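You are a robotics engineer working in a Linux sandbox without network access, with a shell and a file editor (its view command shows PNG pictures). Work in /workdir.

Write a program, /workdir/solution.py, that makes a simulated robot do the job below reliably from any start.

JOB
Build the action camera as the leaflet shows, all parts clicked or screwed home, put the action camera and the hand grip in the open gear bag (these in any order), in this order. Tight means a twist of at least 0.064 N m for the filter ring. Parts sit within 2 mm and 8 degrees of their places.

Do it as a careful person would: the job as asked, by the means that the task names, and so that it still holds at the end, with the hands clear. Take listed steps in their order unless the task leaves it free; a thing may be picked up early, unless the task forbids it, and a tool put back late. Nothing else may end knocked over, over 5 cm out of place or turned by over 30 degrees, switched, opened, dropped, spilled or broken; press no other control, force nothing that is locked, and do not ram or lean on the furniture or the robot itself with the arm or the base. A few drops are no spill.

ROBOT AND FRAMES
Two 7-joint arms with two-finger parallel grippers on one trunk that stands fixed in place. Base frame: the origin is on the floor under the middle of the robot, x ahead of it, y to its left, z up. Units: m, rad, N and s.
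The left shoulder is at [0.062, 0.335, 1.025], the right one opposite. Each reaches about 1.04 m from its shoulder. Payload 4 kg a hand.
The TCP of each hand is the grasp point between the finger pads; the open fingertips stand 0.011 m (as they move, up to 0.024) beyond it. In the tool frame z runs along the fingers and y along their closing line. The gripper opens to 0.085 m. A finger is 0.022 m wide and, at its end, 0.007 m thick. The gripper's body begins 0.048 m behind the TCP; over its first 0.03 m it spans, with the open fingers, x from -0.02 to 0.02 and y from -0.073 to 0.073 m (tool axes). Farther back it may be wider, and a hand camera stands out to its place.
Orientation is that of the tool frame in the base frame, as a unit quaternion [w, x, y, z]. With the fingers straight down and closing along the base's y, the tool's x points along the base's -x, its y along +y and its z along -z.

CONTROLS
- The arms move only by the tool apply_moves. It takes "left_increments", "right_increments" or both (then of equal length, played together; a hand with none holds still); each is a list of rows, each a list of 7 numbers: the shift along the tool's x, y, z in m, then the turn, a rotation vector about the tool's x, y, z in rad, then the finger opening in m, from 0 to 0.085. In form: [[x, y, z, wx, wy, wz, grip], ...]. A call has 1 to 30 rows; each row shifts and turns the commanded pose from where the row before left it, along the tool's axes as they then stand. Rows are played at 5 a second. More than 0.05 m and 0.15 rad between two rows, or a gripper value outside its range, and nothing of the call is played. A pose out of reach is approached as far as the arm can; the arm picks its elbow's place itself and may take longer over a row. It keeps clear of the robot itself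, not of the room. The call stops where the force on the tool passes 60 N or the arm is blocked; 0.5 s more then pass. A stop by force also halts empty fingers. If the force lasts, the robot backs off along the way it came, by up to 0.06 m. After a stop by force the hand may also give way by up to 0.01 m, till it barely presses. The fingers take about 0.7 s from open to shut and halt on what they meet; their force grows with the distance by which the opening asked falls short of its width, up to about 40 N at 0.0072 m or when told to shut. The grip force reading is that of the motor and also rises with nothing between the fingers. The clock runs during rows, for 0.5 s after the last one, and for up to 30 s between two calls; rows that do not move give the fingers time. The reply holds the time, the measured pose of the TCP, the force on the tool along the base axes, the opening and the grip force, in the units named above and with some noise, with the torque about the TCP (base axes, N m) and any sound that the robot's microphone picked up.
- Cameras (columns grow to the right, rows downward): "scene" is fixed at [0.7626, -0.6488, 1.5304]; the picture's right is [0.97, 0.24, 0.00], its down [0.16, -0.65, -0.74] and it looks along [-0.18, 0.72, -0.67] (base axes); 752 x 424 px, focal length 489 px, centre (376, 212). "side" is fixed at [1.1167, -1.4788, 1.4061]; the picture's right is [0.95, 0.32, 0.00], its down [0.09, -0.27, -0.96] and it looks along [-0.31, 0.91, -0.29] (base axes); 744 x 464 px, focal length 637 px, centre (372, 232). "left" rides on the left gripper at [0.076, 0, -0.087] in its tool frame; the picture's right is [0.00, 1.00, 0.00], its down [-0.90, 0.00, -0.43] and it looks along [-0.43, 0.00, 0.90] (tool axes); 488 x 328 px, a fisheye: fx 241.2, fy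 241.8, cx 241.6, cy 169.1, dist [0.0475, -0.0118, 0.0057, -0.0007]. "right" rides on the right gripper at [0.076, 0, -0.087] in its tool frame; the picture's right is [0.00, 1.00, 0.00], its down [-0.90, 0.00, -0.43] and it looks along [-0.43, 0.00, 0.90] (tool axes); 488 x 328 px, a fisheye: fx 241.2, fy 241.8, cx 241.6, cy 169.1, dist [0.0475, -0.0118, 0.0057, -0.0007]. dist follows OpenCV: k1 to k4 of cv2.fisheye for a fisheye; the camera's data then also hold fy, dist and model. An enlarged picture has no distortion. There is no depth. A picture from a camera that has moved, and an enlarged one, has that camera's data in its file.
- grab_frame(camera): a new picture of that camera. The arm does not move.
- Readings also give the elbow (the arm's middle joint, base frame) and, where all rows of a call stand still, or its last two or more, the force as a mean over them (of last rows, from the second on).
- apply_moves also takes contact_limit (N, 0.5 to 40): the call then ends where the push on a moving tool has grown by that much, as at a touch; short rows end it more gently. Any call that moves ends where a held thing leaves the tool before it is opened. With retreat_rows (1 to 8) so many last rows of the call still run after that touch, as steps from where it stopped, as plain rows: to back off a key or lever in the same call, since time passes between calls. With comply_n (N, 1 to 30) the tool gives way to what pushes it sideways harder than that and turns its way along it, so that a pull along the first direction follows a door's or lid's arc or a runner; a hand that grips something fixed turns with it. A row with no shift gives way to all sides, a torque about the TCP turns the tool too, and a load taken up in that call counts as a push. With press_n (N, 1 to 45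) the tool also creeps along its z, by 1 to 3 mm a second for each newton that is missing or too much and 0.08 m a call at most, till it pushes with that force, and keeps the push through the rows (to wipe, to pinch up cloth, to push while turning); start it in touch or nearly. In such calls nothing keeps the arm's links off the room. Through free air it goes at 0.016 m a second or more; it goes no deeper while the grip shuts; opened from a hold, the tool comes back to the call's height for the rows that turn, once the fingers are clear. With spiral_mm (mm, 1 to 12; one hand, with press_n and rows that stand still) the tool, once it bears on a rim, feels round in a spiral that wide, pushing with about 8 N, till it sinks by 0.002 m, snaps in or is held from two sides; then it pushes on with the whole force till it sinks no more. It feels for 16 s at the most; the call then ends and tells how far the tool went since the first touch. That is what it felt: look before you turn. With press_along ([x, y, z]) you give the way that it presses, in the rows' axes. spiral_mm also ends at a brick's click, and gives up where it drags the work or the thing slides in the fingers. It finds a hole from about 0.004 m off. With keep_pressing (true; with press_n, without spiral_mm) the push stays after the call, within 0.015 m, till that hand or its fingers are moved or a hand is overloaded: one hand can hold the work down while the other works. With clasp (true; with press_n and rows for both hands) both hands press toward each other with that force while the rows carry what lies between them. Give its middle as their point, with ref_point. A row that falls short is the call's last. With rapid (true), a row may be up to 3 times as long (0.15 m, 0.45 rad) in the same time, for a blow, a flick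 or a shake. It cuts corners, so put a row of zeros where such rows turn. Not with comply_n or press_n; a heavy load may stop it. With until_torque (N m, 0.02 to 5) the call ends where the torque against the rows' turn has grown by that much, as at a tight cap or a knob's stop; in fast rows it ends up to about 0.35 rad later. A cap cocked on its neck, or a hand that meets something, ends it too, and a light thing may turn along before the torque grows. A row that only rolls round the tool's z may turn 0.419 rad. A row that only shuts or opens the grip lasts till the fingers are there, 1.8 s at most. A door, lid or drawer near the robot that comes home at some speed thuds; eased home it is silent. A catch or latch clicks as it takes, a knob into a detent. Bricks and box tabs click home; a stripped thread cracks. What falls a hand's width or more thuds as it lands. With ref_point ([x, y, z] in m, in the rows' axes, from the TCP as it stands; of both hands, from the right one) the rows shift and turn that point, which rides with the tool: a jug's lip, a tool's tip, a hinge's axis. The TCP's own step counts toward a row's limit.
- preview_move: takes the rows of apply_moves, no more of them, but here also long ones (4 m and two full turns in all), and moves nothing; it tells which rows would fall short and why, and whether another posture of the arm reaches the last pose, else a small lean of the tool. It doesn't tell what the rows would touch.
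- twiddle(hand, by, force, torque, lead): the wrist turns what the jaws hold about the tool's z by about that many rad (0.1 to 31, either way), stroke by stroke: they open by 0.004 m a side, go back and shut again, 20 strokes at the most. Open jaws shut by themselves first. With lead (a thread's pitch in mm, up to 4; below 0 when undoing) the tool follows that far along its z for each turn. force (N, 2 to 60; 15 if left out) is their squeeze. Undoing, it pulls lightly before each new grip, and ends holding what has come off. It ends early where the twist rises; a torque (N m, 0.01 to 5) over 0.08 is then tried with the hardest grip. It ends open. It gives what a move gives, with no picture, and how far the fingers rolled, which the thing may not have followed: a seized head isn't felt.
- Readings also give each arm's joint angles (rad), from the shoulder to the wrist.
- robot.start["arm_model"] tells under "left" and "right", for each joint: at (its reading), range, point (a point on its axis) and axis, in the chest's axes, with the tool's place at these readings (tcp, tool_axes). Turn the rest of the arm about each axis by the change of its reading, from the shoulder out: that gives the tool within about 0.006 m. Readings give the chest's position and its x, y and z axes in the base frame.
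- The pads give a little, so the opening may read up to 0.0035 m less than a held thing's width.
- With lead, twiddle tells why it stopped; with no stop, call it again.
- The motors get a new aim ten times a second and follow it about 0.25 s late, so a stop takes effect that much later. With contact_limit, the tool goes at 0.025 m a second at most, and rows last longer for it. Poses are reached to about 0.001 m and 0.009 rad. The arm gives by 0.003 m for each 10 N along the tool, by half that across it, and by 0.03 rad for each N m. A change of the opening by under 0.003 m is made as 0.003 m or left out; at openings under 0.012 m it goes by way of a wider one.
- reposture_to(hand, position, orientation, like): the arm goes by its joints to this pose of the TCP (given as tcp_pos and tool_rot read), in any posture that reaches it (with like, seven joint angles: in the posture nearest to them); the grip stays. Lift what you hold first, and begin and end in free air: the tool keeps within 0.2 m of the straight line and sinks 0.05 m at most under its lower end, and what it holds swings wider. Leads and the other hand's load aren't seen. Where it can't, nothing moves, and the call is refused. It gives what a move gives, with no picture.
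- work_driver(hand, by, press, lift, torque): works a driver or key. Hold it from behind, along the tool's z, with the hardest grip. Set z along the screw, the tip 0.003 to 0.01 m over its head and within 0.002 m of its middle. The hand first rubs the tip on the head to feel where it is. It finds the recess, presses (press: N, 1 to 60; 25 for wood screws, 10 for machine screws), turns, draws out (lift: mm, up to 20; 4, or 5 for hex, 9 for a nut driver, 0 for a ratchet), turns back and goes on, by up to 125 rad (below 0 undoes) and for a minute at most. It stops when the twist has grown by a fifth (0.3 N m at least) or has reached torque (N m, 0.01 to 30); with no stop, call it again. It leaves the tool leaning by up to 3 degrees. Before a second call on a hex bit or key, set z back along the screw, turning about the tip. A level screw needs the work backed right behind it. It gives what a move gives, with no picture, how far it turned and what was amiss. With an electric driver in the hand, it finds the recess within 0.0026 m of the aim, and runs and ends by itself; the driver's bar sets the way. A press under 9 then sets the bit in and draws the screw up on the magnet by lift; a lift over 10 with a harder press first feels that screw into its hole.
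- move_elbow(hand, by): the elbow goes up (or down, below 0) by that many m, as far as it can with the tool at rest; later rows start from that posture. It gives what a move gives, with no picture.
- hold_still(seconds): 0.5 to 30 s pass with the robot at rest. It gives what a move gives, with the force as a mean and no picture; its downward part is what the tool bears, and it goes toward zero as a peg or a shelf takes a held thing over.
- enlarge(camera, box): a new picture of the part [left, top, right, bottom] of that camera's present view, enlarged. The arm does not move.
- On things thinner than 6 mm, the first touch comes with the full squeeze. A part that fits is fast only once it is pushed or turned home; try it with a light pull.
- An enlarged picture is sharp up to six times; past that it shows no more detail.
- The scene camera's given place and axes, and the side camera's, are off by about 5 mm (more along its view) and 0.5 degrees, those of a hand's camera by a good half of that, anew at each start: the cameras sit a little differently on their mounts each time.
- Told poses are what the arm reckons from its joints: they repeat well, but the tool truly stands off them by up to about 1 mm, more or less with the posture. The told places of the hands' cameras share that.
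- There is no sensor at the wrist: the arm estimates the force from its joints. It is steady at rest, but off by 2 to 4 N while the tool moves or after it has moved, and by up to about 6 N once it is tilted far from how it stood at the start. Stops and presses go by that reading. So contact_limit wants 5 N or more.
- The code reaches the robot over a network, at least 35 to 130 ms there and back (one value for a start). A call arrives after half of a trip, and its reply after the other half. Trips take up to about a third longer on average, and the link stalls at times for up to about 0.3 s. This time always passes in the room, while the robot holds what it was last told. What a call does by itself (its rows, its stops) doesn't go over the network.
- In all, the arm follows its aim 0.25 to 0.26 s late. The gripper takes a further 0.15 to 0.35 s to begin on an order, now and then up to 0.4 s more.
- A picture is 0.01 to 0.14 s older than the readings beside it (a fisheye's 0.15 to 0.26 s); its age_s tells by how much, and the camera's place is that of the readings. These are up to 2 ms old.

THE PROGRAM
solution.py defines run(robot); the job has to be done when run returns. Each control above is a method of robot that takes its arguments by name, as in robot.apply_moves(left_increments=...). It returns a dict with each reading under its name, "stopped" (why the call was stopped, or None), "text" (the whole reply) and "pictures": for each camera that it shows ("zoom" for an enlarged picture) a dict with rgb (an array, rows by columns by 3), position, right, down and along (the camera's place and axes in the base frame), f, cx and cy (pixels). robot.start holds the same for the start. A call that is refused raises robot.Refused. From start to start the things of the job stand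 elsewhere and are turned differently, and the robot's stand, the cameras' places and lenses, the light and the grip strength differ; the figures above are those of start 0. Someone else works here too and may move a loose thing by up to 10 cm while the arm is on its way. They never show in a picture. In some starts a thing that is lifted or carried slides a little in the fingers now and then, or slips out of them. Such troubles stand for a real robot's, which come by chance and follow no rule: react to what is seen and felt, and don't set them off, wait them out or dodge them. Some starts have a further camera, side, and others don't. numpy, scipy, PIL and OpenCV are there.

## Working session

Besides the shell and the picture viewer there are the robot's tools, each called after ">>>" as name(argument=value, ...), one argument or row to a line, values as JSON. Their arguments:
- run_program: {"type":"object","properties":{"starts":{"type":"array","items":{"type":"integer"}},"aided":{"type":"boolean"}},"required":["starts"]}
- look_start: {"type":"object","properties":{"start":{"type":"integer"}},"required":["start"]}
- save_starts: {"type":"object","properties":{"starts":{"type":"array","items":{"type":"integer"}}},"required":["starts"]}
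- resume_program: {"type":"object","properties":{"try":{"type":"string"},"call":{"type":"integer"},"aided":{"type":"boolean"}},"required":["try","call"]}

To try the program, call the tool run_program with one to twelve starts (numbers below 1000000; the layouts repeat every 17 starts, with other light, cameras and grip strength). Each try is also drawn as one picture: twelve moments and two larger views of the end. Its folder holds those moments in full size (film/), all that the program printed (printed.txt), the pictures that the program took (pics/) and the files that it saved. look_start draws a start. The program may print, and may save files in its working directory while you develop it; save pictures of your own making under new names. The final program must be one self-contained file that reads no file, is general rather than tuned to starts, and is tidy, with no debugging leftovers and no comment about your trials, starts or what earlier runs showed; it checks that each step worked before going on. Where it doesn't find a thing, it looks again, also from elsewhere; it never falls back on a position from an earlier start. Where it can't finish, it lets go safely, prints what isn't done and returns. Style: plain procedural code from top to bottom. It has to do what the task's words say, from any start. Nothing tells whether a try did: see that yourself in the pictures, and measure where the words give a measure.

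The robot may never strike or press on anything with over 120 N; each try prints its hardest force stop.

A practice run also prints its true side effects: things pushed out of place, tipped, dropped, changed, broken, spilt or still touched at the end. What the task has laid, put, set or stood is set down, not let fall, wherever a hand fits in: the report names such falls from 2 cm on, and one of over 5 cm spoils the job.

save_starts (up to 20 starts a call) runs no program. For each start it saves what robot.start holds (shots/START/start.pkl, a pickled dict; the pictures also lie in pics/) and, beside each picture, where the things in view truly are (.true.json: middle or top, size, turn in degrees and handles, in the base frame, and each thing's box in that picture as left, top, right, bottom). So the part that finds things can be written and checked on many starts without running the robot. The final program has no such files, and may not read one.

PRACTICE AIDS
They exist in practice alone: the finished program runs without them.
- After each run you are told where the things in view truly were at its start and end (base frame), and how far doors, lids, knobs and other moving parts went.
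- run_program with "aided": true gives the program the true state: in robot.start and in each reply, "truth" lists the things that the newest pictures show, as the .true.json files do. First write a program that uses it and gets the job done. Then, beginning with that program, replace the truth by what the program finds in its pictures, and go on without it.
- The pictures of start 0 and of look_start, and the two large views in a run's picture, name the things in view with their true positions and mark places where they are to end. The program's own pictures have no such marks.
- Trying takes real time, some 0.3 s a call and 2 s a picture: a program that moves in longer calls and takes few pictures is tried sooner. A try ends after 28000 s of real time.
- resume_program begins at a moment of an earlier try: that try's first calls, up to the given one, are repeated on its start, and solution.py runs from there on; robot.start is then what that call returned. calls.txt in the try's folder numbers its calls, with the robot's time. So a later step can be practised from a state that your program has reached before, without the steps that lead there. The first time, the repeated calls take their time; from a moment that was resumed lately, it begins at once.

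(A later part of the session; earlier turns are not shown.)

```bash
cd /workdir; cat src/a_geom.py src/b_shapes.py src/c_parts.py
```

```text
"""Builds the action camera as the leaflet shows, then puts it and the hand grip in the gear bag.

The hands' cameras fit models of the things to their pictures, which gives a map of the table. Each part is then
looked at from close by, gripped, measured in the fingers, lined up with its seat, pressed or screwed home and checked.
After a mishap the hand is freed, the table is mapped anew and the step is tried again.
"""

from functools import cache
from itertools import product

import cv2
import numpy as np
from scipy.spatial import cKDTree
from scipy.spatial.transform import Rotation

MM = 0.001
UP = np.array([0.0, 0.0, 1.0])
HANDS = ("left", "right")
SHOULDER = {"left": np.array([0.062, 0.335, 1.025]), "right": np.array([0.062, -0.335, 1.025])}
UPPER_ARM, FOREARM, WRIST = 0.4208, 0.3143, 0.3095
OPEN = 0.085

state = {}


def shift(*xyz):
    pose = np.eye(4)
    pose[:3, 3] = np.ravel(xyz)
    return pose


def turn(*rotvec):
    pose = np.eye(4)
    pose[:3, :3] = cv2.Rodrigues(np.ravel(rotvec).astype(float))[0]
    return pose


def inverse(pose):
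    return np.linalg.inv(pose)


def carry(pose, points):
    return points @ pose[:3, :3].T + pose[:3, 3]


def rotvec_of(pose):
    return Rotation.from_matrix(pose[:3, :3]).as_rotvec()


def unit(v):
    return v / np.maximum(np.linalg.norm(v, axis=-1, keepdims=True), 1e-12)


def wrap(angle):
    return (angle + np.pi) % (2 * np.pi) - np.pi


def swing(a, b):
    """Rotation vector of the shortest turn from direction a to direction b."""
    axis = np.cross(a, b)
    return unit(axis) * np.arctan2(np.linalg.norm(axis), a @ b)


def fingers_down(yaw):
    return turn(0, 0, yaw) @ np.diag([-1.0, 1.0, -1.0, 1.0])


def lean_and_yaw(tool):
    lean = swing(-UP, tool[:3, 2])
    upright = turn(-lean) @ tool
    return lean, np.arctan2(-upright[0, 1], upright[1, 1])


def fingertip(opening):
    """How far the fingertips stand beyond the TCP."""
    return np.sqrt(0.05715**2 - (opening / 2 - 0.0055) ** 2) - 0.0326


def posture(hand, tool):
    """Stretch, bearing, downward wrist bend and wrist roll of the arm with its elbow up."""
    span = tool[:3, 3] - WRIST * tool[:3, 2] - SHOULDER[hand]
    stretch, bearing = np.linalg.norm(span), np.arctan2(span[1], span[0])
    inner = np.arccos(np.clip((stretch**2 + FOREARM**2 - UPPER_ARM**2) / (2 * stretch * FOREARM), -1, 1))
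    slope = np.arcsin(span[2] / stretch) - inner
    outward = np.array([np.cos(bearing), np.sin(bearing), 0])
    x, y, _ = (np.cos(slope) * outward + np.sin(slope) * UP) @ tool[:3, :3]
    return stretch, bearing, slope - np.arctan2(tool[2, 2], outward @ tool[:3, 2]), np.arctan2(y, x)


def between(hand, start, goal, step=0.04, twist=0.12):
    """Tool poses along a straight line; the wrist rolls the way that avoids its stop."""
    (lean0, yaw0), (lean1, yaw1) = lean_and_yaw(start), lean_and_yaw(goal)
    (_, bearing0, _, roll0), (_, bearing1, _, roll1) = posture(hand, start), posture(hand, goal)
    guess = roll1 - roll0 + bearing1 - bearing0
    yaw = guess + wrap(yaw1 - yaw0 - guess)
    way = goal[:3, 3] - start[:3, 3]
    count = int(max(np.linalg.norm(way) / step, np.hypot(yaw, np.linalg.norm(lean1 - lean0)) / twist)) + 1
    return [shift(start[:3, 3] + t * way) @ turn(lean0 + t * (lean1 - lean0)) @ fingers_down(yaw0 + t * yaw)
            for t in np.linspace(0, 1, count + 1)[1:]]


# ---------------------------------------------------------------- shapes
# A shape holds convex solids (rows of planes), edge samples (point, tangent, the normals of the two
# faces that meet there, 1 if seen only as an outline) and paint samples (point, normal, colour).

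# Ranges of log(red / green), log(blue / green) and brightness, where the board's mat is neutral.
COLOURS = {"dark": ((-0.15, 0.04), (0.0, 0.25), (0, 0.48)), "grey": ((-0.12, 0.0), (0.06, 0.2), (0.2, 1.1)),
           "white": ((-0.1, 0.02), (0.03, 0.2), (0.5, 9)), "blue": ((-0.8, 0.0), (0.24, 1.3), (0, 1.2)),
           "orange": ((0.3, 0.9), (-1.5, -0.1), (0.2, 9)), "teal": ((-2.5, -0.3), (-0.1, 0.3), (0.1, 9)),
           "red": ((0.45, 2.5), (-0.25, 0.25), (0.15, 9)), "yellow": ((0.15, 0.5), (-3, -0.8), (0.1, 9)),
           "pale": ((-0.05, 0.03), (-0.04, 0.05), (0.3, 9)), "wood": ((0.05, 0.22), (-0.5, -0.09), (0.3, 9))}


def oblong(length, width, cut=(0, 0), x=0.0, y=0.0):
    a, b = length / 2, width / 2
    half = [(a, -b), (a, b)] if not cut[0] else [(a - cut[0], -b), (a, cut[1] - b), (a, b - cut[1]), (a - cut[0], b)]
    return np.vstack([half, -np.array(half)]) + (x, y)


def circle(diameter, x=0.0, y=0.0, count=24):
    angle = np.arange(count) * 2 * np.pi / count
    return np.c_[np.cos(angle), np.sin(angle)] * diameter / 2 / np.cos(np.pi / count) + (x, y)


def edge_samples(a, b, normal_a, normal_b, spacing, outline_only=False):
    count = max(1, int(np.linalg.norm(b - a) / spacing))
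    points = a + np.outer((np.arange(count) + 0.5) / count, b - a)
    return np.hstack([points * MM, np.tile([*unit(b - a), *normal_a, *normal_b, outline_only], (count, 1))])


def paint_samples(corners, normal, colour, spacing):
    middle, sides = corners.mean(0), np.roll(corners, -1, 0) - corners
    count = int(np.linalg.norm(corners - middle, axis=1).max() / spacing)
    a, b = np.mgrid[-count:count + 1, -count:count + 1].reshape(2, -1, 1) * spacing
    points = middle + a * unit(sides[0]) + b * np.cross(normal, unit(sides[0]))
    inward = unit(np.cross(normal, sides))
    depth = (points @ inward.T - (corners * inward).sum(1)).min(1)
    points = points[depth >= min(depth.max() - 1e-6, spacing / 3)]
    return np.hstack([points * MM, np.tile([*normal, list(COLOURS).index(colour)], (len(points), 1))])


def block(outline, levels, colour="dark", spacing=2.0):
    """A convex upright solid. A level is a height, or a height and how far the outline is set in there."""
    outward = unit(np.roll(outline, -1, 0) - outline)[:, ::-1] * (1, -1)
    mitre = outward + np.roll(outward, 1, 0)
    mitre /= (mitre * outward).sum(1, keepdims=True)
    levels = [level if isinstance(level, tuple) else (level, 0) for level in levels]
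    loops = [np.c_[outline - inset * mitre, np.full(len(outline), z)] for z, inset in levels]
    bands = [unit(np.cross(np.roll(a, -1, 0) - a, b - a)) for a, b in zip(loops, loops[1:])]
    faces = [np.tile(-UP, (len(outline), 1)), *bands, np.tile(UP, (len(outline), 1))]
    edges = []
    paint = [paint_samples(loops[0][::-1], -UP, colour, 2 * spacing), paint_samples(loops[-1], UP, colour, 2 * spacing)]
    for i in range(len(outline)):
        j = (i + 1) % len(outline)
        for k, loop in enumerate(loops):
            edges.append(edge_samples(loop[i], loop[j], faces[k][i], faces[k + 1][i], spacing))
        for low, high, band in zip(loops, loops[1:], bands):
            if high[0, 2] - low[0, 2] > 1.5 * spacing:
                edges.append(edge_samples(low[j], high[j], band[i], band[j], spacing, len(outline) > 8))
                paint.append(paint_samples(np.array([low[i], low[j], high[j], high[i]]), band[i], colour, 3 * spacing))
    planes = [np.c_[band, (band * loop).sum(1) * MM] for band, loop in zip(bands, loops)]
    planes = np.vstack([*planes, [*-UP, -levels[0][0] * MM], [*UP, levels[-1][0] * MM]])
    return {"solids": [planes], "edges": np.vstack(edges), "paint": np.vstack(paint)}


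def mark(outline, z, colour=None, spacing=2.0):
    """An outline drawn on an upward face; of two corners, a line."""
    corners = np.c_[outline, np.full(len(outline), z)]
    ends = np.roll(corners, -1, 0) if len(corners) > 2 else corners[1:]
    edges = [edge_samples(a, b, UP, UP, spacing) for a, b in zip(corners, ends)]
    paint = paint_samples(corners, UP, colour, 2 * spacing) if colour else np.zeros((0, 7))
    return {"solids": [], "edges": np.vstack(edges), "paint": paint}


def moved(pose, shape):
    spin, edges, paint = pose[:3, :3].T, shape["edges"].copy(), shape["paint"].copy()
    edges[:, :3], paint[:, :3] = carry(pose, edges[:, :3]), carry(pose, paint[:, :3])
    edges[:, 3:12] = (edges[:, 3:12].reshape(-1, 3) @ spin).reshape(-1, 9)
    paint[:, 3:6] = paint[:, 3:6] @ spin
    solids = [np.c_[s[:, :3] @ spin, s[:, 3] + s[:, :3] @ spin @ pose[:3, 3]] for s in shape["solids"]]
    return {"solids": solids, "edges": edges, "paint": paint}


def joined(*shapes, overlap=3.0):
    """One shape of several; later paint covers the earlier paint that lies within overlap of it."""
    paint = shapes[0]["paint"]
    for shape in shapes[1:]:
        apart = cKDTree(shape["paint"][:, :3]).query(paint[:, :3])[0]
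        paint = np.vstack([paint[apart > overlap * MM], shape["paint"]])
    return {"solids": [solid for shape in shapes for solid in shape["solids"]],
            "edges": np.vstack([shape["edges"] for shape in shapes]), "paint": paint}


def crossing(points, ways, planes, margin=0.0):
    """At what shares of their ways the points enter and leave a solid that is grown by margin."""
    outside = points @ planes[:, :3].T - planes[:, 3] - margin
    rate = ways @ planes[:, :3].T
    share = -outside / np.where(rate == 0, 1e-12, rate)
    return np.where(rate < 0, share, 0).max(1).clip(0), np.where(rate >= 0, share, 1).min(1)


def hidden(points, eye, solids, margin=0.0):
    """Which points have a solid between them and the eye."""
    result = np.zeros(len(points), bool)
    for planes in solids:
        result |= np.less(*crossing(points, eye - points, planes, margin))
    return result


def exposed(shape):
    """The shape without the samples that can't be seen from above."""
    eyes = np.c_[circle(0.3, count=8), np.full(8, 0.2)]
    covered = {key: np.all([hidden(shape[key][:, :3], eye, shape["solids"], -0.15 * MM) for eye in eyes], 0)
               for key in ("edges", "paint")}
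    return dict(shape, **{key: shape[key][~covered[key]] for key in covered})


def visible_edges(shape, eye):
    edges = shape["edges"]
    ray = unit(eye - edges[:, :3])
    a, b = (ray * edges[:, 6:9]).sum(1), (ray * edges[:, 9:12]).sum(1)
    # Beside a face seen almost edge-on, only its outer border can be told.
    crease = np.minimum(a, b) > 0.06
    outline = (a * b < 0) & (np.maximum(a, b) > 0)
    edges = edges[outline | (crease & (edges[:, 12] == 0))]
    return edges[~hidden(edges[:, :3], eye, shape["solids"], -0.15 * MM)]


def points_of(shape):
    return np.vstack([shape["edges"][:, :3], shape["paint"][:, :3]])


def middle_of(shape):
    return (shape["edges"][:, :3].min(0) + shape["edges"][:, :3].max(0)) / 2


# ---------------------------------------------------------------- the things of the job
# Each stands on its origin. Their sizes are given in mm.

def line(a, b, z, spacing=2.0):
    return mark(np.array([a, b]), z, None, spacing)


def walls(height, *outlines):
    return [block(outline, [0, height], spacing=50)["solids"][0] for outline in outlines]


TABLE = 0.74
CASE = oblong(73.7, 47.7, (6.6, 4.4))
LENS_X, BATTERY_X, POST_X, SLOT_X = -15.5, 13.95, 20.0, 29.0

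SHAPES = {
    "body": joined(
        dict(block(CASE, [0.7, 14]), solids=walls(13, oblong(33.7, 47.7, (6.6, 4.4), x=20), oblong(2.7, 39, x=-35.5),
                                                  oblong(60.5, 2.7, y=22.5), oblong(60.5, 2.7, y=-22.5))),
        mark(oblong(8.64, 41.46, x=29.4), 13, "grey", 1.5), mark(oblong(3.04, 33.05, x=SLOT_X), 13, "dark", 1.5),
        line((-34.13, -13.8), (-34.13, 13.8), 14), *[line((x, -20.5), (x, 20.5), 13) for x in (3.2, 5.8, 22.17)],
        *[line((-34.13, 13.8 * side), (-16.8, 21.16 * side), 14) for side in (1, -1)],
        *[line((-16.8, 21.16 * side), (22, 21.16 * side), 14) for side in (1, -1)], overlap=2),
    "memory card": joined(block(oblong(2.15, 32), [0, 24], "blue", 1.0), *[
        moved(turn(0, 0, side) @ turn(0, np.pi / 2, 0), mark(oblong(9.4, 22.1, x=-16.3), 1.08, "pale", 1.0))
        for side in (0, np.pi)], overlap=1.9),
    "battery": joined(block(oblong(15, 40.6), [(0, 0.8), 0.8, 24], "orange", 1.5),
                      mark(oblong(10.1, 24.1), 24.2, "white", 1.5), overlap=2),
    "lens module": joined(block(oblong(36.1, 41.1), [(0, 0.9), 0.9, 24], "grey"),
                          block(circle(18.8), [24, 34.85, (36, 0.96)]), mark(circle(14), 36.2, "blue")),
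    "front cover": joined(block(oblong(74.1, 48.2, (6.8, 4.5)), [0, (17, 0.28)], "teal"),
                          mark(circle(20.9, LENS_X), 17),
                          block(circle(5.45, POST_X, count=12), [17, 21.1, (22.1, 1)])),
    "filter ring": joined(block(circle(28.6), [0, (10, 0.35)], "white", 1.2),
                          mark(circle(21), 9.9, "blue", 1.2), overlap=2),
    "lens cap": block(circle(35.4), [0, 8.5, (10, 1.15)], "dark", 1.5),
    "shutter cap": joined(block(circle(13.57), [0, 7.74, (9, 1.19)], "red", 1.0),
                          moved(turn(np.pi, 0, 0), mark(circle(6.3), 0, "dark", 0.8)), overlap=0),
    "hand grip": joined(block(circle(33.3), [2, 19]), block(circle(33), [19, (60, 1.3)], "yellow"),
                        block(circle(33), [(60, 1.3), 80], "yellow"), block(circle(33.8), [80, 90, (93.8, 7)]),
                        block(circle(5.85, count=12), [93.8, 99], "white")),
    "holder": joined(block(oblong(13.7, 41.65), [0, 8.85], "wood"), mark(oblong(3.7, 33.7), 8.85)),
    "board": exposed(joined(dict(mark(oblong(560, 250), 0, "wood", 10), edges=np.zeros((0, 13))),
                            block(oblong(500, 190), [0, 9], "wood", 10),
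                            mark(oblong(490, 182), 9, "pale", 10), overlap=15)),
    "leaflet": moved(turn(np.pi / 3, 0, 0), joined(
        dict(mark(oblong(422, 304, y=154), 0, "pale", 10),
             solids=block(oblong(422, 304, y=154), [-4, 0], "pale", 50)["solids"]),
        *[line((-203, y), (203, y), 0, 10) for y in (98, 187, 274)],
        mark(oblong(106, 68, (8, 6), 100, 48), 0, "teal", 4), mark(circle(48, 78, 48), 0, "dark", 4),
        mark(oblong(70, 24, x=-103, y=52), 0, "teal", 4), overlap=8)),
    "bag": dict(joined(block(oblong(161, 111), [0, (122, -3)], "pale", 6), *[
        moved(turn(np.pi / 2 * side, 0, 0), mark(oblong(150, 5, y=113 * side), -58, "orange", 3)) for side in (1, -1)]),
        solids=walls(125, oblong(170, 8, y=57), oblong(170, 8, y=-57), oblong(8, 120, x=82), oblong(8, 120, x=-82))
        + walls(1, oblong(160, 110))),
}
CARD_IN_HOLDER = joined(SHAPES["holder"], SHAPES["memory card"])
# The card's short edges count severalfold, since they alone tell its two thin sides apart.
LOOSE_CARD = dict(SHAPES["memory card"])
LOOSE_CARD["edges"] = np.repeat(LOOSE_CARD["edges"], np.where(abs(LOOSE_CARD["edges"][:, 3]) > 0.9, 6, 1), axis=0)
FURNITURE = ("board", "leaflet", "bag")
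LOOSE = ("hand grip", "front cover", "body", "battery", "lens module", "filter ring", "memory card",
         "lens cap", "shutter cap")
ROUND = ("filter ring", "lens cap", "shutter cap", "hand grip")
# The turns about its upright after which a thing looks and fits the same.
SAME = {"memory card": 2, "battery": 2, "lens module": 2, "board": 2, "bag": 2}


def pads_shape(opening):
    """The two finger pads in the tool's frame."""
    arc = np.linspace(0, np.pi / 2, 5)
    corner = np.c_[6.07 + 4.9 * np.cos(arc), 4.9 * np.sin(arc) - 4.9]
    outline = np.vstack([(-10.97, -37.42), (10.97, -37.42), corner, corner[::-1] * (-1, 1)])
    pad = block(outline, [0, 5.06, 6.61], "dark", 1.0)
    x, y, z = pad["edges"][:, :3].T / MM
    pad["edges"] = pad["edges"][(y > -37.4) | (z > 5) | (abs(x) > 10.9)]
    pad = moved(shift(0, opening / 2 + 6.61 * MM, fingertip(opening)) @ turn(np.pi / 2, 0, 0), pad)
    return joined(pad, moved(turn(0, 0, np.pi), pad), overlap=0)


@cache
def fingers_shape(opening):
    """The pads, and what carries them."""
    half, tip = opening / 2 / MM, fingertip(opening) / MM
    links = np.float32([(half + 1, tip - 42), (half + 12, tip - 38), (half + 31, tip - 46),
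                        (62 + half / 6, tip - 88 - min(half / 2, 12)), (62 + half / 6, -95), (8, -95)])
    finger = moved(turn(np.full(3, 2 * np.pi / 3**1.5)), joined(
        block(oblong(7.4, 33.5, x=half + 10.3, y=tip - 23.25), [-7.5, 7.5]),
        block(cv2.convexHull(links)[:, 0].astype(float), [-18, 18], spacing=3), overlap=0))
    return joined(pads_shape(opening), finger, moved(turn(0, 0, np.pi), finger), overlap=0)


PALM = joined(
    block(oblong(40, 74), [-104, -48], spacing=4), block(circle(76, count=12), [-330, -104], spacing=6),
    block(oblong(23, 33, x=-41.5), [-121, -85], spacing=3), block(oblong(44, 88, x=55), [-165, -141], spacing=5),
    block(oblong(40, 12, x=55), [-125, -104], spacing=4),
    moved(shift(0.0816, 0, -0.1) @ turn(0, -0.445, 0), block(oblong(24, 32), [-12, 12], spacing=3)), overlap=0)
MOUNT = shift(0.076, 0, -0.087) @ turn(0, -0.445, 0) @ turn(0, 0, np.pi / 2)
```

```bash
cd /workdir; cat src/d_fit.py src/e_search.py src/f_find.py
```

```text
# ---------------------------------------------------------------- fitting shapes to pictures

def camera_of(picture):
    return picture["tool"] @ state["mount"][picture["hand"]]


def pixels(picture, points):
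    """Pixel places of points given in the camera's frame."""
    return points[..., :2] / np.maximum(points[..., 2:], 1e-3) * picture["f"] + picture["centre"]


def inside(picture, places, margin=0):
    size = picture["image"].shape[1::-1]
    return ((places > margin) & (places < np.subtract(size, 1 + margin))).all(-1)


def edge_offsets(picture, places, normals, blur):
    """Offset along each normal to the sharp edges near it, and the trust in that offset."""
    steps = np.arange(-int(2.5 * blur) - 7, int(2.5 * blur) + 8)
    lines = places[:, None] + steps[:, None] * normals[:, None]
    tangents = normals[:, None, ::-1] * (1, -1)
    profile = sum(cv2.remap(picture["image"], (lines + k * tangents).astype(np.float32), None, cv2.INTER_LINEAR,
                            borderMode=cv2.BORDER_REPLICATE) for k in (-3, -1.5, 0, 1.5, 3)) / 5
    slope = profile[:, 2:] - profile[:, :-2]
    steep = np.linalg.norm(slope, axis=2)
    here, before, after = steep[:, 4:-4], steep[:, 3:-5], steep[:, 5:-3]
    # A shadow's border is as steep a few pixels to both sides; a thing's edge isn't.
    sharp = (here - np.minimum(steep[:, :-8], steep[:, 8:]) * 1.3) / (profile[:, 5:-5].mean(2) + 25)
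    strength = np.where((here >= before) & (here > after), np.clip((sharp - 0.02) / 0.1, 0, 1), 0)
    place = steps[5:-5] + 0.5 * (before - after) / np.minimum(before + after - 2 * here, -1e-6)
    weight = strength * np.exp(-0.5 * (np.where(strength > 0, place, 0) / blur) ** 2)
    total = weight.sum(1)
    return (weight * place).sum(1) / (total + 1e-9), np.minimum(total, 1)


def edge_terms(shape, pose, picture, blur, others=()):
    """Normal equations for a small move of the shape in its own frame, and the trust in each edge."""
    camera = camera_of(picture)
    view = inverse(camera) @ pose
    edges = visible_edges(shape, inverse(view)[:3, 3])
    world = carry(pose, edges[:, :3])
    edges = edges[~hidden(world, camera[:3, 3], [*others, *picture["blinds"]], 0.5 * MM)]
    edges = edges[inside(picture, pixels(picture, carry(view, edges[:, :3])), 4)]
    if not len(edges):
        return np.zeros((6, 6)), np.zeros(6), np.zeros(0)
    points = carry(view, edges[:, :3])
    places = pixels(picture, points)
    along = pixels(picture, carry(view, edges[:, :3] + MM * edges[:, 3:6])) - places
    normals = unit(along)[:, ::-1] * (1, -1)
    offsets, trust = edge_offsets(picture, places, normals, blur)
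    scale = picture["f"] / points[:, 2:]
    push = np.c_[normals, -(normals * points[:, :2]).sum(1) / points[:, 2]] * scale @ view[:3, :3]
    slopes = np.c_[push, np.cross(edges[:, :3], push)]
    # Edges seen end-on crowd their samples together and count for less.
    weight = trust * np.linalg.norm(along, axis=1) / (scale[:, 0] * MM) / (4 * blur**2)
    return slopes.T * weight @ slopes, slopes.T * weight @ offsets, trust


def motion(step):
    return shift(step[:3]) @ turn(step[3:])


def adjoint(pose):
    """Takes a small move given in a frame at pose to the same move in the outer frame."""
    spin = pose[:3, :3]
    return np.block([[spin, np.cross(pose[:3, 3], spin.T).T], [np.zeros((3, 3)), spin]])


def refine(shape, pose, picture, doubt, others=()):
    """The pose fitted to the picture's edges, and the share of its edges that show there.
    doubt tells how far it may be from the given pose, along and about the base axes."""
    expected = pose
    for blur in (2, 1.5, 1.5, 1, 1, 1):
        normal, pull, trust = edge_terms(shape, pose, picture, blur, others)
        axes = np.kron(np.eye(2), pose[:3, :3]) / doubt[:, None]
        off = np.r_[pose[:3, 3] - expected[:3, 3], rotvec_of(pose @ inverse(expected))] / doubt
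        pose = pose @ motion(np.linalg.solve(normal + axes.T @ axes, pull - axes.T @ off))
    return pose, trust.sum() / max(len(trust), 25)


# ---------------------------------------------------------------- searching pictures for shapes

BINS = 12
NEUTRAL = np.float32(0.4)


def sharp_edges(image):
    """Mask of the sharp edges in a picture, and the direction across each."""
    dx, dy = cv2.Sobel(image, -1, 1, 0, scale=0.25), cv2.Sobel(image, -1, 0, 1, scale=0.25)
    xx, xy, yy = (cv2.GaussianBlur((a * b).sum(2), (0, 0), 0.8) for a, b in ((dx, dx), (dx, dy), (dy, dy)))
    angle = 0.5 * np.arctan2(2 * xy, xx - yy)
    steep = np.linalg.norm(dx * np.cos(angle)[..., None] + dy * np.sin(angle)[..., None], axis=2)
    rows, columns = np.indices(steep.shape, np.float32)
    beside = {k: cv2.remap(steep, columns + k * np.cos(angle), rows + k * np.sin(angle), cv2.INTER_LINEAR)
              for k in (-4, -1, 1, 4)}
    rise = steep - 1.3 * np.minimum(beside[-4], beside[4])
    mask = (steep >= np.maximum(beside[-1], beside[1])) & (rise > 0.05 * (image.mean(2) + 25))
    mask &= steep > 2.5 * np.percentile(steep, 30)
    _, labels, stats, _ = cv2.connectedComponentsWithStats(mask.astype(np.uint8))
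    return mask & (stats[labels, cv2.CC_STAT_AREA] >= 8), angle


def edge_distances(picture):
    """For each edge direction, how many pixels away the nearest such edge is."""
    if "distances" not in picture:
        mask, angle = sharp_edges(picture["image"])
        gaps = [~mask | (np.cos(2 * (angle - np.pi * k / BINS)) < 0.8) for k in range(BINS)]
        picture["distances"] = np.array([cv2.distanceTransform(np.uint8(gap), cv2.DIST_L2, 3) for gap in gaps])
    return picture["distances"]


def colour_maps(picture):
    """For each colour, how well each pixel agrees with it."""
    if "colours" not in picture:
        red, green, blue = np.moveaxis(picture["image"] + 8, 2, 0)
        value = picture["image"].max(2)
        features = (np.log(red / green), np.log(blue / green), value / np.percentile(value, 85))
        picture["colours"] = np.array([
            np.clip(1 - sum(np.maximum(np.maximum(low - feature, feature - high), 0) / softness
                            for feature, (low, high), softness in zip(features, ranges, (0.06, 0.06, 0.15))), 0, 1)
            for ranges in COLOURS.values()], np.float32)
    return picture["colours"]


def colourless(picture):
    """The picture, such that its colours speak neither for nor against a pose."""
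    return dict(picture, colours=np.full((len(COLOURS), *picture["free"].shape), NEUTRAL, np.float32))


def thinned(samples, count):
    return samples[np.random.default_rng(0).permutation(len(samples))[:count]].astype(np.float32)


def rays_to(points, views):
    """The rays to the points in each view, as their slopes to the right and downward, and the points' depths."""
    x, y, z = (views[:, k, :3] @ points.T + views[:, k, 3:] for k in range(3))
    z = np.maximum(z, np.float32(0.01))
    return x / z, y / z, z


def look_up(picture, maps, layers, x, y):
    """The values of the maps' layers along these rays, and whether the picture shows anything there."""
    height, width = maps.shape[1:]
    column, row = ((slope * np.float32(picture["f"]) + np.float32(centre + 0.5)).astype(np.int32)
                   for slope, centre in zip((x, y), picture["centre"]))
    within = (column >= 0) & (column < width) & (row >= 0) & (row < height)
    values = maps.take((layers * height + row) * width + column, mode="clip")
    return values, within & picture["free"].take(row * width + column, mode="clip")


def edge_match(edges, views, eyes, picture, tolerance):
    a, b = (eyes @ edges[:, k:k + 3].T > (edges[:, :3] * edges[:, k:k + 3]).sum(1) for k in (6, 9))
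    dx, dy, dz = (views[:, k, :3] @ edges[:, 3:6].T for k in range(3))
    x, y, depth = rays_to(edges[:, :3], views)
    direction = np.rint(np.arctan2(x * dz - dx, dy - y * dz) * np.float32(BINS / np.pi)).astype(np.int32) % BINS
    distance, within = look_up(picture, edge_distances(picture), direction, x, y)
    closeness = 1 / (1 + np.minimum(distance / (np.float32(picture["f"] * tolerance) / depth + 0.7), 10) ** 2)
    seen = within & ((a != b) | (a & (edges[:, 12] == 0)))
    return ((closeness - np.float32(0.35)) * seen).sum(1) / (edges[:, 12] == 0).sum()


def paint_agreement(paint, views, eyes, picture):
    """How well each paint sample agrees with the picture in each view, and whether it shows there."""
    x, y, _ = rays_to(paint[:, :3], views)
    agreement, within = look_up(picture, colour_maps(picture), paint[:, 6].astype(np.int32), x, y)
    return agreement, within & (eyes @ paint[:, 3:6].T > (paint[:, :3] * paint[:, 3:6]).sum(1))


def match(shape, poses, pictures, tolerance, count):
    """How well the edges and colours of the shape at each pose agree with the pictures."""
    edges, paint = thinned(shape["edges"], count), thinned(shape["paint"], count // 2)
    score = np.zeros(len(poses))
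    for picture in pictures:
        for chunk in np.array_split(np.arange(len(poses)), len(poses) * count // 100000 + 1):
            views = (inverse(camera_of(picture)) @ poses[chunk]).astype(np.float32)
            eyes = -(views[:, None, :3, 3] @ views[:, :3, :3])[:, 0]
            agreement, seen = paint_agreement(paint, views, eyes, picture)
            score[chunk] += 0.5 * ((agreement - NEUTRAL) * seen).mean(1)
            score[chunk] += edge_match(edges, views, eyes, picture, tolerance)
    return score


def nudged(poses, steps, middle):
    """The poses shifted, and turned about the shape's middle, along the outer frame's axes."""
    spin = Rotation.from_rotvec(steps[:, 3:]).as_matrix()
    result = poses.copy()
    result[:, :3, :3] = spin @ poses[:, :3, :3]
    result[:, :3, 3] += steps[:, :3] + (poses[:, :3, :3] - result[:, :3, :3]) @ middle
    return result


def search(shape, starts, pictures, tolerance, limits, keep=12, finest=0.3 * MM):
    """Breeds the starts, each within the limits, toward the pose that matches best; returns it and its score."""
    points, middle = shape["edges"][:, :3], middle_of(shape)
    radius = np.linalg.norm(points - middle, axis=1).mean()
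    probes = np.c_[thinned(points, 8), np.ones(8)].T
    random = np.random.default_rng(0)
    parent, steps = np.arange(len(starts)), np.zeros((len(starts), 6))
    while True:
        poses = nudged(starts[parent], steps, middle)
        score = match(shape, poses, pictures, tolerance, int(np.clip(30 * radius / tolerance, 150, 400)))
        if tolerance < finest:
            return poses[score.argmax()], score.max()
        places, best = poses[:, :3] @ probes, []
        while len(best) < keep and score.max() > -np.inf:
            best.append(score.argmax())
            score[np.linalg.norm(places - places[best[-1]], axis=1).mean(1) < 1.5 * tolerance] = -np.inf
        brood = np.repeat(best, (240 / np.sqrt(1 + np.arange(len(best)))).astype(int))
        jitter = random.normal(size=(len(brood), 6)) * random.uniform(0.3, 1.3, (len(brood), 1))
        jitter *= tolerance * np.array([1, 1, 1.5, 1.5 / radius, 1.5 / radius, 1 / radius])
        parent = parent[np.r_[best, brood]]
        steps = np.vstack([steps[best], np.clip(steps[brood] + jitter, -limits, limits)])
        tolerance *= 0.78


# ---------------------------------------------------------------- the map of the table

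CELL = 2 * MM
CORNER = np.array([0.1, -0.6])
GRID = CORNER + CELL * np.dstack(np.mgrid[:550, :620])
FLAT = np.array([1.0, 1.0, 0.0, 0.0, 0.0, 1.0])


def cells_of(points):
    cells = np.rint((points[..., :2] - CORNER) / CELL).astype(int).clip(0, np.subtract(GRID.shape[:2], 1))
    return cells[..., 0], cells[..., 1]


def placed(name):
    return moved(state["at"][name], state["shapes"][name])


def own_shape(name):
    """The shape of a thing by itself; that of the body includes what has been fitted to it."""
    return state["shapes"][name] if name == "body" else SHAPES[name]


def relief(*left_out):
    """Height of the table and of all that stands on it, cell by cell."""
    heights = np.full(GRID.shape[:2], TABLE, np.float32)
    for name in set(state["at"]) - set(left_out):
        shape = placed(name)
        window = tuple(slice(max(cells.min() - 4, 0), cells.max() + 5) for cells in cells_of(shape["edges"]))
        sky = np.insert(GRID[window].reshape(-1, 2), 2, TABLE + 1, axis=1)
        for planes in shape["solids"]:
            enter, leave = crossing(sky, -UP, planes)
            tops = np.where(enter < leave, TABLE + 1 - enter, 0)
            heights[window] = np.maximum(heights[window], tops.reshape(GRID[window].shape[:2]))
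    return heights


def ground():
    """The relief of the furniture alone."""
    return relief(*LOOSE, "holder")


def table_top():
    """The cells that are surely table: those between the feet of the furniture."""
    feet = np.vstack([placed(name)["edges"][:, :3] for name in FURNITURE if name in state["at"]])
    feet = np.transpose(cells_of(feet[feet[:, 2] < TABLE + 0.01]))[:, ::-1].astype(np.int32)
    return cv2.fillConvexPoly(np.zeros(GRID.shape[:2], np.uint8), cv2.convexHull(feet), 1) > 0


def room(blocked):
    return cv2.distanceTransform(np.uint8(~blocked), cv2.DIST_L2, 5) * CELL


def masked(picture, solids, margin):
    """The picture with the pixels left out that show these solids."""
    camera = camera_of(picture)
    height, width = picture["free"].shape
    places = np.dstack(np.meshgrid(np.arange(1.5, width, 4), np.arange(1.5, height, 4)))
    far = carry(camera, np.insert((places.reshape(-1, 2) - picture["centre"]) / picture["f"], 2, 1, axis=1))
    covered = hidden(far, camera[:3, 3], solids, margin).reshape(places.shape[:2]).astype(np.uint8)
    covered = cv2.resize(covered, (width, height), interpolation=cv2.INTER_NEAREST)
    return dict(picture, free=picture["free"] & (covered == 0))


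def rests(name):
    """The ways a thing can lie on a level top with its middle over the origin, the upright one first."""
    sides = [(0, 1, 0), (1, 0, 0), (0, -1, 0), (-1, 0, 0)][:1 if name in ROUND else 4 // SAME.get(name, 1)]
    shape, poses = state["shapes"][name], [np.eye(4)]
    for tumble in np.pi / 2 * np.array(sides + [(0, 2, 0)] * (name == "battery")):
        tumbled = moved(turn(tumble), shape)
        poses.append(shift(*-middle_of(tumbled)[:2], -tumbled["edges"][:, 2].min()) @ turn(tumble))
    return poses


def twins(name, pose):
    """The poses that are as good as this one."""
    count = 12 if name in ROUND else SAME.get(name, 1)
    return [pose @ turn(0, 0, 2 * np.pi * k / count) for k in range(count)]


def overturned(name, pose):
    return pose @ shift(2 * middle_of(SHAPES[name])) @ turn(np.pi, 0, 0)


def spread(name, rest, places, heights, yaw_step):
    """Poses of a thing that rests at each of the places, turned every way."""
    upright = rest[2, 2] > 0.9
    span = yaw_step if upright and name in ROUND else 2 * np.pi / (SAME.get(name, 1) if upright else 1)
    poses = np.tile([turn(0, 0, yaw) @ rest for yaw in np.arange(0, span - 1e-6, yaw_step)], (len(places), 1, 1, 1))
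    poses[:, :, :3, 3] += np.c_[places, heights[cells_of(places)]][:, None]
    return poses.reshape(-1, 4, 4)


def square(half, step):
    count = int(round(half / step))
    return np.mgrid[-count:count + 1, -count:count + 1].reshape(2, -1).T * step


def blobs(colour, size, pictures, heights, count):
    """The places where a patch of this colour and size stands out most from what is around."""
    points = np.dstack([GRID, heights + 0.6 * size])[::2, ::2].astype(np.float32)
    evidence = np.zeros(points.shape[:2], np.float32)
    for picture in pictures:
        x, y, _ = rays_to(points.reshape(-1, 3), inverse(camera_of(picture))[None].astype(np.float32))
        agreement, within = look_up(picture, colour_maps(picture), colour, x, y)
        evidence += (agreement * within).reshape(evidence.shape)
    smooth = cv2.GaussianBlur(evidence, (0, 0), size / CELL / 6)
    xx, xy, yy = (cv2.Sobel(smooth, -1, 2 - k, k) for k in range(3))
    contrast = -(xx + yy) - 0.7 * np.hypot(xx - yy, 2 * xy)
    peaks = (contrast >= cv2.dilate(contrast, np.ones((5, 5)))) & (heights[::2, ::2] < TABLE + 0.06)
    return points[peaks][np.argsort(-contrast[peaks])[:count], :2]


def with_mapped(name, starts):
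    return np.vstack([starts, [state["at"].get(name, starts[0])]])


def find_furniture(name, pictures):
    """Pose of the board, the leaflet or the bag."""
    places = np.array([0.6, 0.0]) + square(0.42, 0.03)
    starts = spread(name, np.eye(4), places, np.full(GRID.shape[:2], TABLE), 0.2)
    return search(SHAPES[name], with_mapped(name, starts), pictures, 0.015, FLAT * 0.3, 48, 1.2 * MM)


def find_part(name, pictures):
    """Pose of a part that may lie anywhere but where it has lately been missed from close by, good to a few mm."""
    shape, heights = own_shape(name), relief(name)
    missed = [solid for pose in state["missed"][name][-4:] for solid in moved(pose, shape)["solids"]]
    pictures = [masked(picture, missed, 4 * MM) for picture in pictures]
    size = np.sort(np.ptp(shape["edges"][:, :3], axis=0))[1]
    shares = np.bincount(shape["paint"][:, 6].astype(int)) / len(shape["paint"])
    peaks = np.vstack([blobs(colour, size, pictures, heights, 7) for colour in np.flatnonzero(shares > 0.12)])
    places = (peaks[:, None] + square(0.012, 0.006)).reshape(-1, 2)
    starts = np.vstack([spread(name, rest, places, heights, 0.35) for rest in rests(name)])
    return search(state["shapes"][name], with_mapped(name, starts), pictures, 0.004, FLAT * 0.3, finest=0.8 * MM)
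```

```bash
cd /workdir; cat src/g_move.py
```

```text
# ---------------------------------------------------------------- moving
# One hand works at a time, the other waits aside.

class Mishap(Exception):
    """A step didn't work out; it calls for a new look and another try."""


def ask(method, **arguments):
    reply = getattr(state["robot"], method)(**arguments)
    if "left_tcp_pos" in reply:
        state["reading"] = reply
    if any(line.startswith("heard") and "snap" in line for line in reply["text"].splitlines()):
        state["snapped"] = True
    return reply


def reading(name):
    return state["reading"][f"{state['hand']}_{name}"]


def tcp():
    return shift(reading("tcp_pos")) @ turn(Rotation.from_quat(np.roll(reading("tool_rot"), -1)).as_rotvec())


def aim():
    """Where the tool is told to be; it stands off that by a little, as the joints stick and slip."""
    return state["aim"][state["hand"]]


def raised(pose, height):
    return shift(0, 0, height) @ pose


def play(poses, **options):
    """One call that leads the tool through the poses; returns why it was stopped, or None."""
    steps = [inverse(a) @ b for a, b in zip([aim(), *poses], poses)]
    rows = [[*step[:3, 3].tolist(), *rotvec_of(step).tolist(), float(state["opening"])] for step in steps]
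    stopped = ask("apply_moves", **{state["hand"] + "_increments": rows}, **options)["stopped"]
    # The reading is trusted where it is far from the reckoning, and the more the longer the move was.
    error = inverse(poses[-1]) @ tcp()
    error = np.r_[error[:3, 3], rotvec_of(error)]
    trust = np.repeat([min(0.2 + 2.5 * sum(np.linalg.norm(step[:3, 3]) for step in steps), 1), 0.2], 3)
    trust[abs(error) > np.repeat([1.5 * MM, 0.015], 3)] = 1
    state["aim"][state["hand"]] = poses[-1] @ motion(trust * error)
    return stopped


def is_at(pose):
    return np.linalg.norm((aim() - pose)[:3, 3]) < 8 * MM and np.linalg.norm(rotvec_of(inverse(pose) @ aim())) < 0.06


def give_up():
    """Ends a move that the arm can't make from its present posture."""
    if not state["held"]:
        unwind()
    raise Mishap("the arm fell short")


def follow(poses, **options):
    """Leads the tool through the poses; tells whether a touch ended the move. Where it is blocked, it backs off."""
    path = [aim(), *poses]
    for first in range(0, len(poses), 30):
        if not is_at(path[first]):
            give_up()
        stopped = play(poses[first:first + 30], **options)
        check_hold()
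        if stopped and "as much as was asked" in stopped:
            return True
        if stopped and state["held"] and "left the tool" in stopped:
            play([aim()] * 4)
            check_hold()
            raise Mishap(f"the {state['held']} has shifted in the fingers")
        if stopped:
            reached = np.argmin([np.linalg.norm(pose[:3] - tcp()[:3]) for pose in path])
            play(between(state["hand"], aim(), path[max(reached - 2, 0)], 0.02))
            raise Mishap(stopped)
    return False


def held_pose():
    return tcp() @ state["grip"]


def lowered_load():
    """The pose in which the held thing would bear on what is straight below it."""
    return raised(held_pose(), -headroom(held_pose(), points_of(state["shapes"][state["held"]]), relief()))


def check_hold():
    name = state["held"]
    if name and reading("gripper_width") < max(state["width"] - 5 * MM, state["width"] / 2):
        state["at"][name], state["held"] = lowered_load(), None
        raise Mishap(f"the {name} slipped out of the fingers")


def straight(goal, step=0.03, **options):
    return follow(between(state["hand"], aim(), goal, step), **options)


def set_fingers(opening):
    state["opening"] = opening
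    follow([aim()])


def settle(goal, tolerance=0.8 * MM):
    """Goes to the goal, and to it again from close by till the joints don't stick beside it."""
    straight(goal)
    for _ in range(5):
        error = (inverse(goal) @ tcp())[:3, 3]
        if np.linalg.norm(error[:2]) < tolerance and abs(error[2]) < MM:
            return
        follow([raised(goal, 1.5 * MM) @ shift(MM, MM, 0), goal])


def grown(heights, margin):
    size = 2 * int(round(margin / CELL)) + 1
    return cv2.dilate(heights, cv2.getStructuringElement(cv2.MORPH_ELLIPSE, (size, size)))


@cache
def hand_points(*openings):
    return np.vstack([points_of(PALM), *[points_of(fingers_shape(opening)) for opening in openings]])


def headroom(pose, points, heights):
    """How far the lowest of the points stays above the map; below zero where they would strike it."""
    points = carry(pose, points)
    return (points[:, 2] - heights[cells_of(points)]).min()


def within_reach(tool):
    """The pose, leaned as far as it takes for the arm to reach it with its wrist bent."""
    for _ in range(40):
        stretch, bearing, bend, _ = posture(state["hand"], tool)
        if stretch < 0.726 and bend > 0.3:
            break
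        lean = (0.02 if bend > 0.3 else -0.02) * np.array([np.sin(bearing), -np.cos(bearing), 0])
        tool = shift(tool[:3, 3]) @ turn(lean) @ shift(-tool[:3, 3]) @ tool
    return tool


def parking(hand):
    side = 1 if hand == "left" else -1
    return shift(0.33, 0.4 * side, 1.1) @ fingers_down(np.pi + 0.24 * side)


def wound_up():
    """Whether the joints of the shoulder have turned far against each other."""
    first, _, third = np.abs(reading("joint angles")[:3])
    return min(first, third) > 1.5


def near_a_stop():
    first, _, third, _, swivel, bend, roll = reading("joint angles")
    return max(abs(first), abs(third), abs(roll)) > 2.95 or abs(swivel) > 2.2 or bend < 0


def unwind():
    """Lifts the arm, and brings it back into its usual posture."""
    hand = state["hand"]
    play(between(hand, aim(), raised(aim(), max(1.05 - aim()[2, 3], 0))))
    quaternion = np.roll(Rotation.from_matrix(parking(hand)[:3, :3]).as_quat(), 1)
    ask("reposture_to", hand=hand, position=parking(hand)[:3, 3].tolist(), orientation=quaternion.tolist(),
        like=[-0.24, 0.0, 0.0, 1.6, 0.0, 1.5, 0.0])
    state["aim"][hand] = tcp()


def low_route(line, points, heights):
    """The line, bent and lowered so that a load that slips out falls only a little, and onto a free spot."""
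    margins, points = room(~table_top()), thinned(points, 1500)
    share, across = np.linspace(0, np.pi, len(line)), np.cross(UP, (line[-1] - line[0])[:3, 3])
    routes = []
    for bow, wave in square(0.6, 0.15):
        route = np.array(line)
        route[:, :3, 3] += np.outer(bow * np.sin(share) + wave / 2 * np.sin(2 * share), across)
        route[1:, 2, 3] -= [headroom(pose, points, heights) for pose in route[1:]]
        places = (route @ state["grip"])[:, :3, 3]
        risk = 1 + 50 * (places[:, 2] - TABLE) + 6 * (heights[cells_of(places)] > TABLE + 0.02)
        risk += 40 * (0.12 - margins[cells_of(places)]).clip(0)
        risk += [200 * max(posture(state["hand"], pose)[0] - 0.72, 0) for pose in route]
        routes.append((risk[1:] @ np.linalg.norm(np.diff(route[:, :3, 3], axis=0), axis=1), route))
    return min(routes, key=lambda route: route[0])[1]


def travel(goal, opening=None):
    """Goes to the goal, and on the way rises just enough to pass over what stands there."""
    if near_a_stop():
        unwind()
    hand, start = state["hand"], aim()
    opening = state["opening"] if opening is None else opening
    points, heights = hand_points(round(reading("gripper_width"), 3)), grown(relief(), 0.016)
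    line = [start, *map(within_reach, between(hand, start, goal, 0.02))]
    if state["held"]:
        points = np.vstack([points, carry(state["grip"], points_of(state["shapes"][state["held"]]))])
        line = low_route(line, points, heights)
    else:
        points = np.vstack([points, hand_points(opening)])
    levels = np.array([pose[2, 3] + max(0.012 - headroom(pose, points, heights), 0) for pose in line])
    path = [start]
    for i, pose in enumerate(line):
        path += between(hand, path[-1], within_reach(raised(pose, levels[max(i - 2, 0):i + 3].max() - pose[2, 3])))
    state["opening"] = opening
    follow([*path[1:], path[-1], *between(hand, path[-1], goal, 0.02), goal])
    if np.linalg.norm((tcp() - goal)[:3, 3]) > 4 * MM:
        straight(goal)
    if not is_at(goal):
        give_up()


def park():
    travel(parking(state["hand"]), OPEN)
    if wound_up():
        unwind()


def use(hand):
    if hand != state["hand"] or (wound_up() and not state["held"]):
        park()
    state["hand"] = hand


def backward():
    """The level direction from the board toward the wall."""
    board = state["at"]["board"]
    return board[:3, 1] * np.sign(board[:3, 1] @ board[:3, 3])


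def strain(hand, tool):
    """How awkward a pose is for an arm; infinite out of reach, near the other hand or near the shelf on the wall."""
    stretch, _, bend, roll = posture(hand, tool)
    lean = np.arccos(np.clip(-tool[2, 2], -1, 1))
    if not (0.3 < stretch < 0.725 and 0.35 < bend < 1.95 and abs(roll) < 2.4 and lean < 1.05):
        return np.inf
    wrist, board = tool[:3, 3] - WRIST * tool[:3, 2], state["at"]["board"][:3, 3]
    other = parking("left" if hand == "right" else "right")[:2, 3]
    berth = 0.15 if wrist[2] < 1.17 else 0.2
    if np.linalg.norm(wrist[:2] - other) < berth or np.linalg.norm(tool[:2, 3] - other) < 0.12:
        return np.inf
    if wrist[2] - board[2] > 0.56 and (wrist - board) @ backward() > 0.1:
        return np.inf
    return 15 * max(stretch - 0.63, 0) + 2 * max(0.55 - bend, 0) + 0.05 * roll**2 + lean**2


def push():
    """The force with which the tool presses along its fingers."""
    return -tcp()[:3, 2] @ reading("ft_force")


def ease_off(idle):
    """Backs off till the tool presses no more than it did in free air."""
    for _ in range(6):
        if push() < idle + 2.5:
            return
        follow([aim() @ shift(0, 0, -0.3 * MM * (push() - idle))] * 2)
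```

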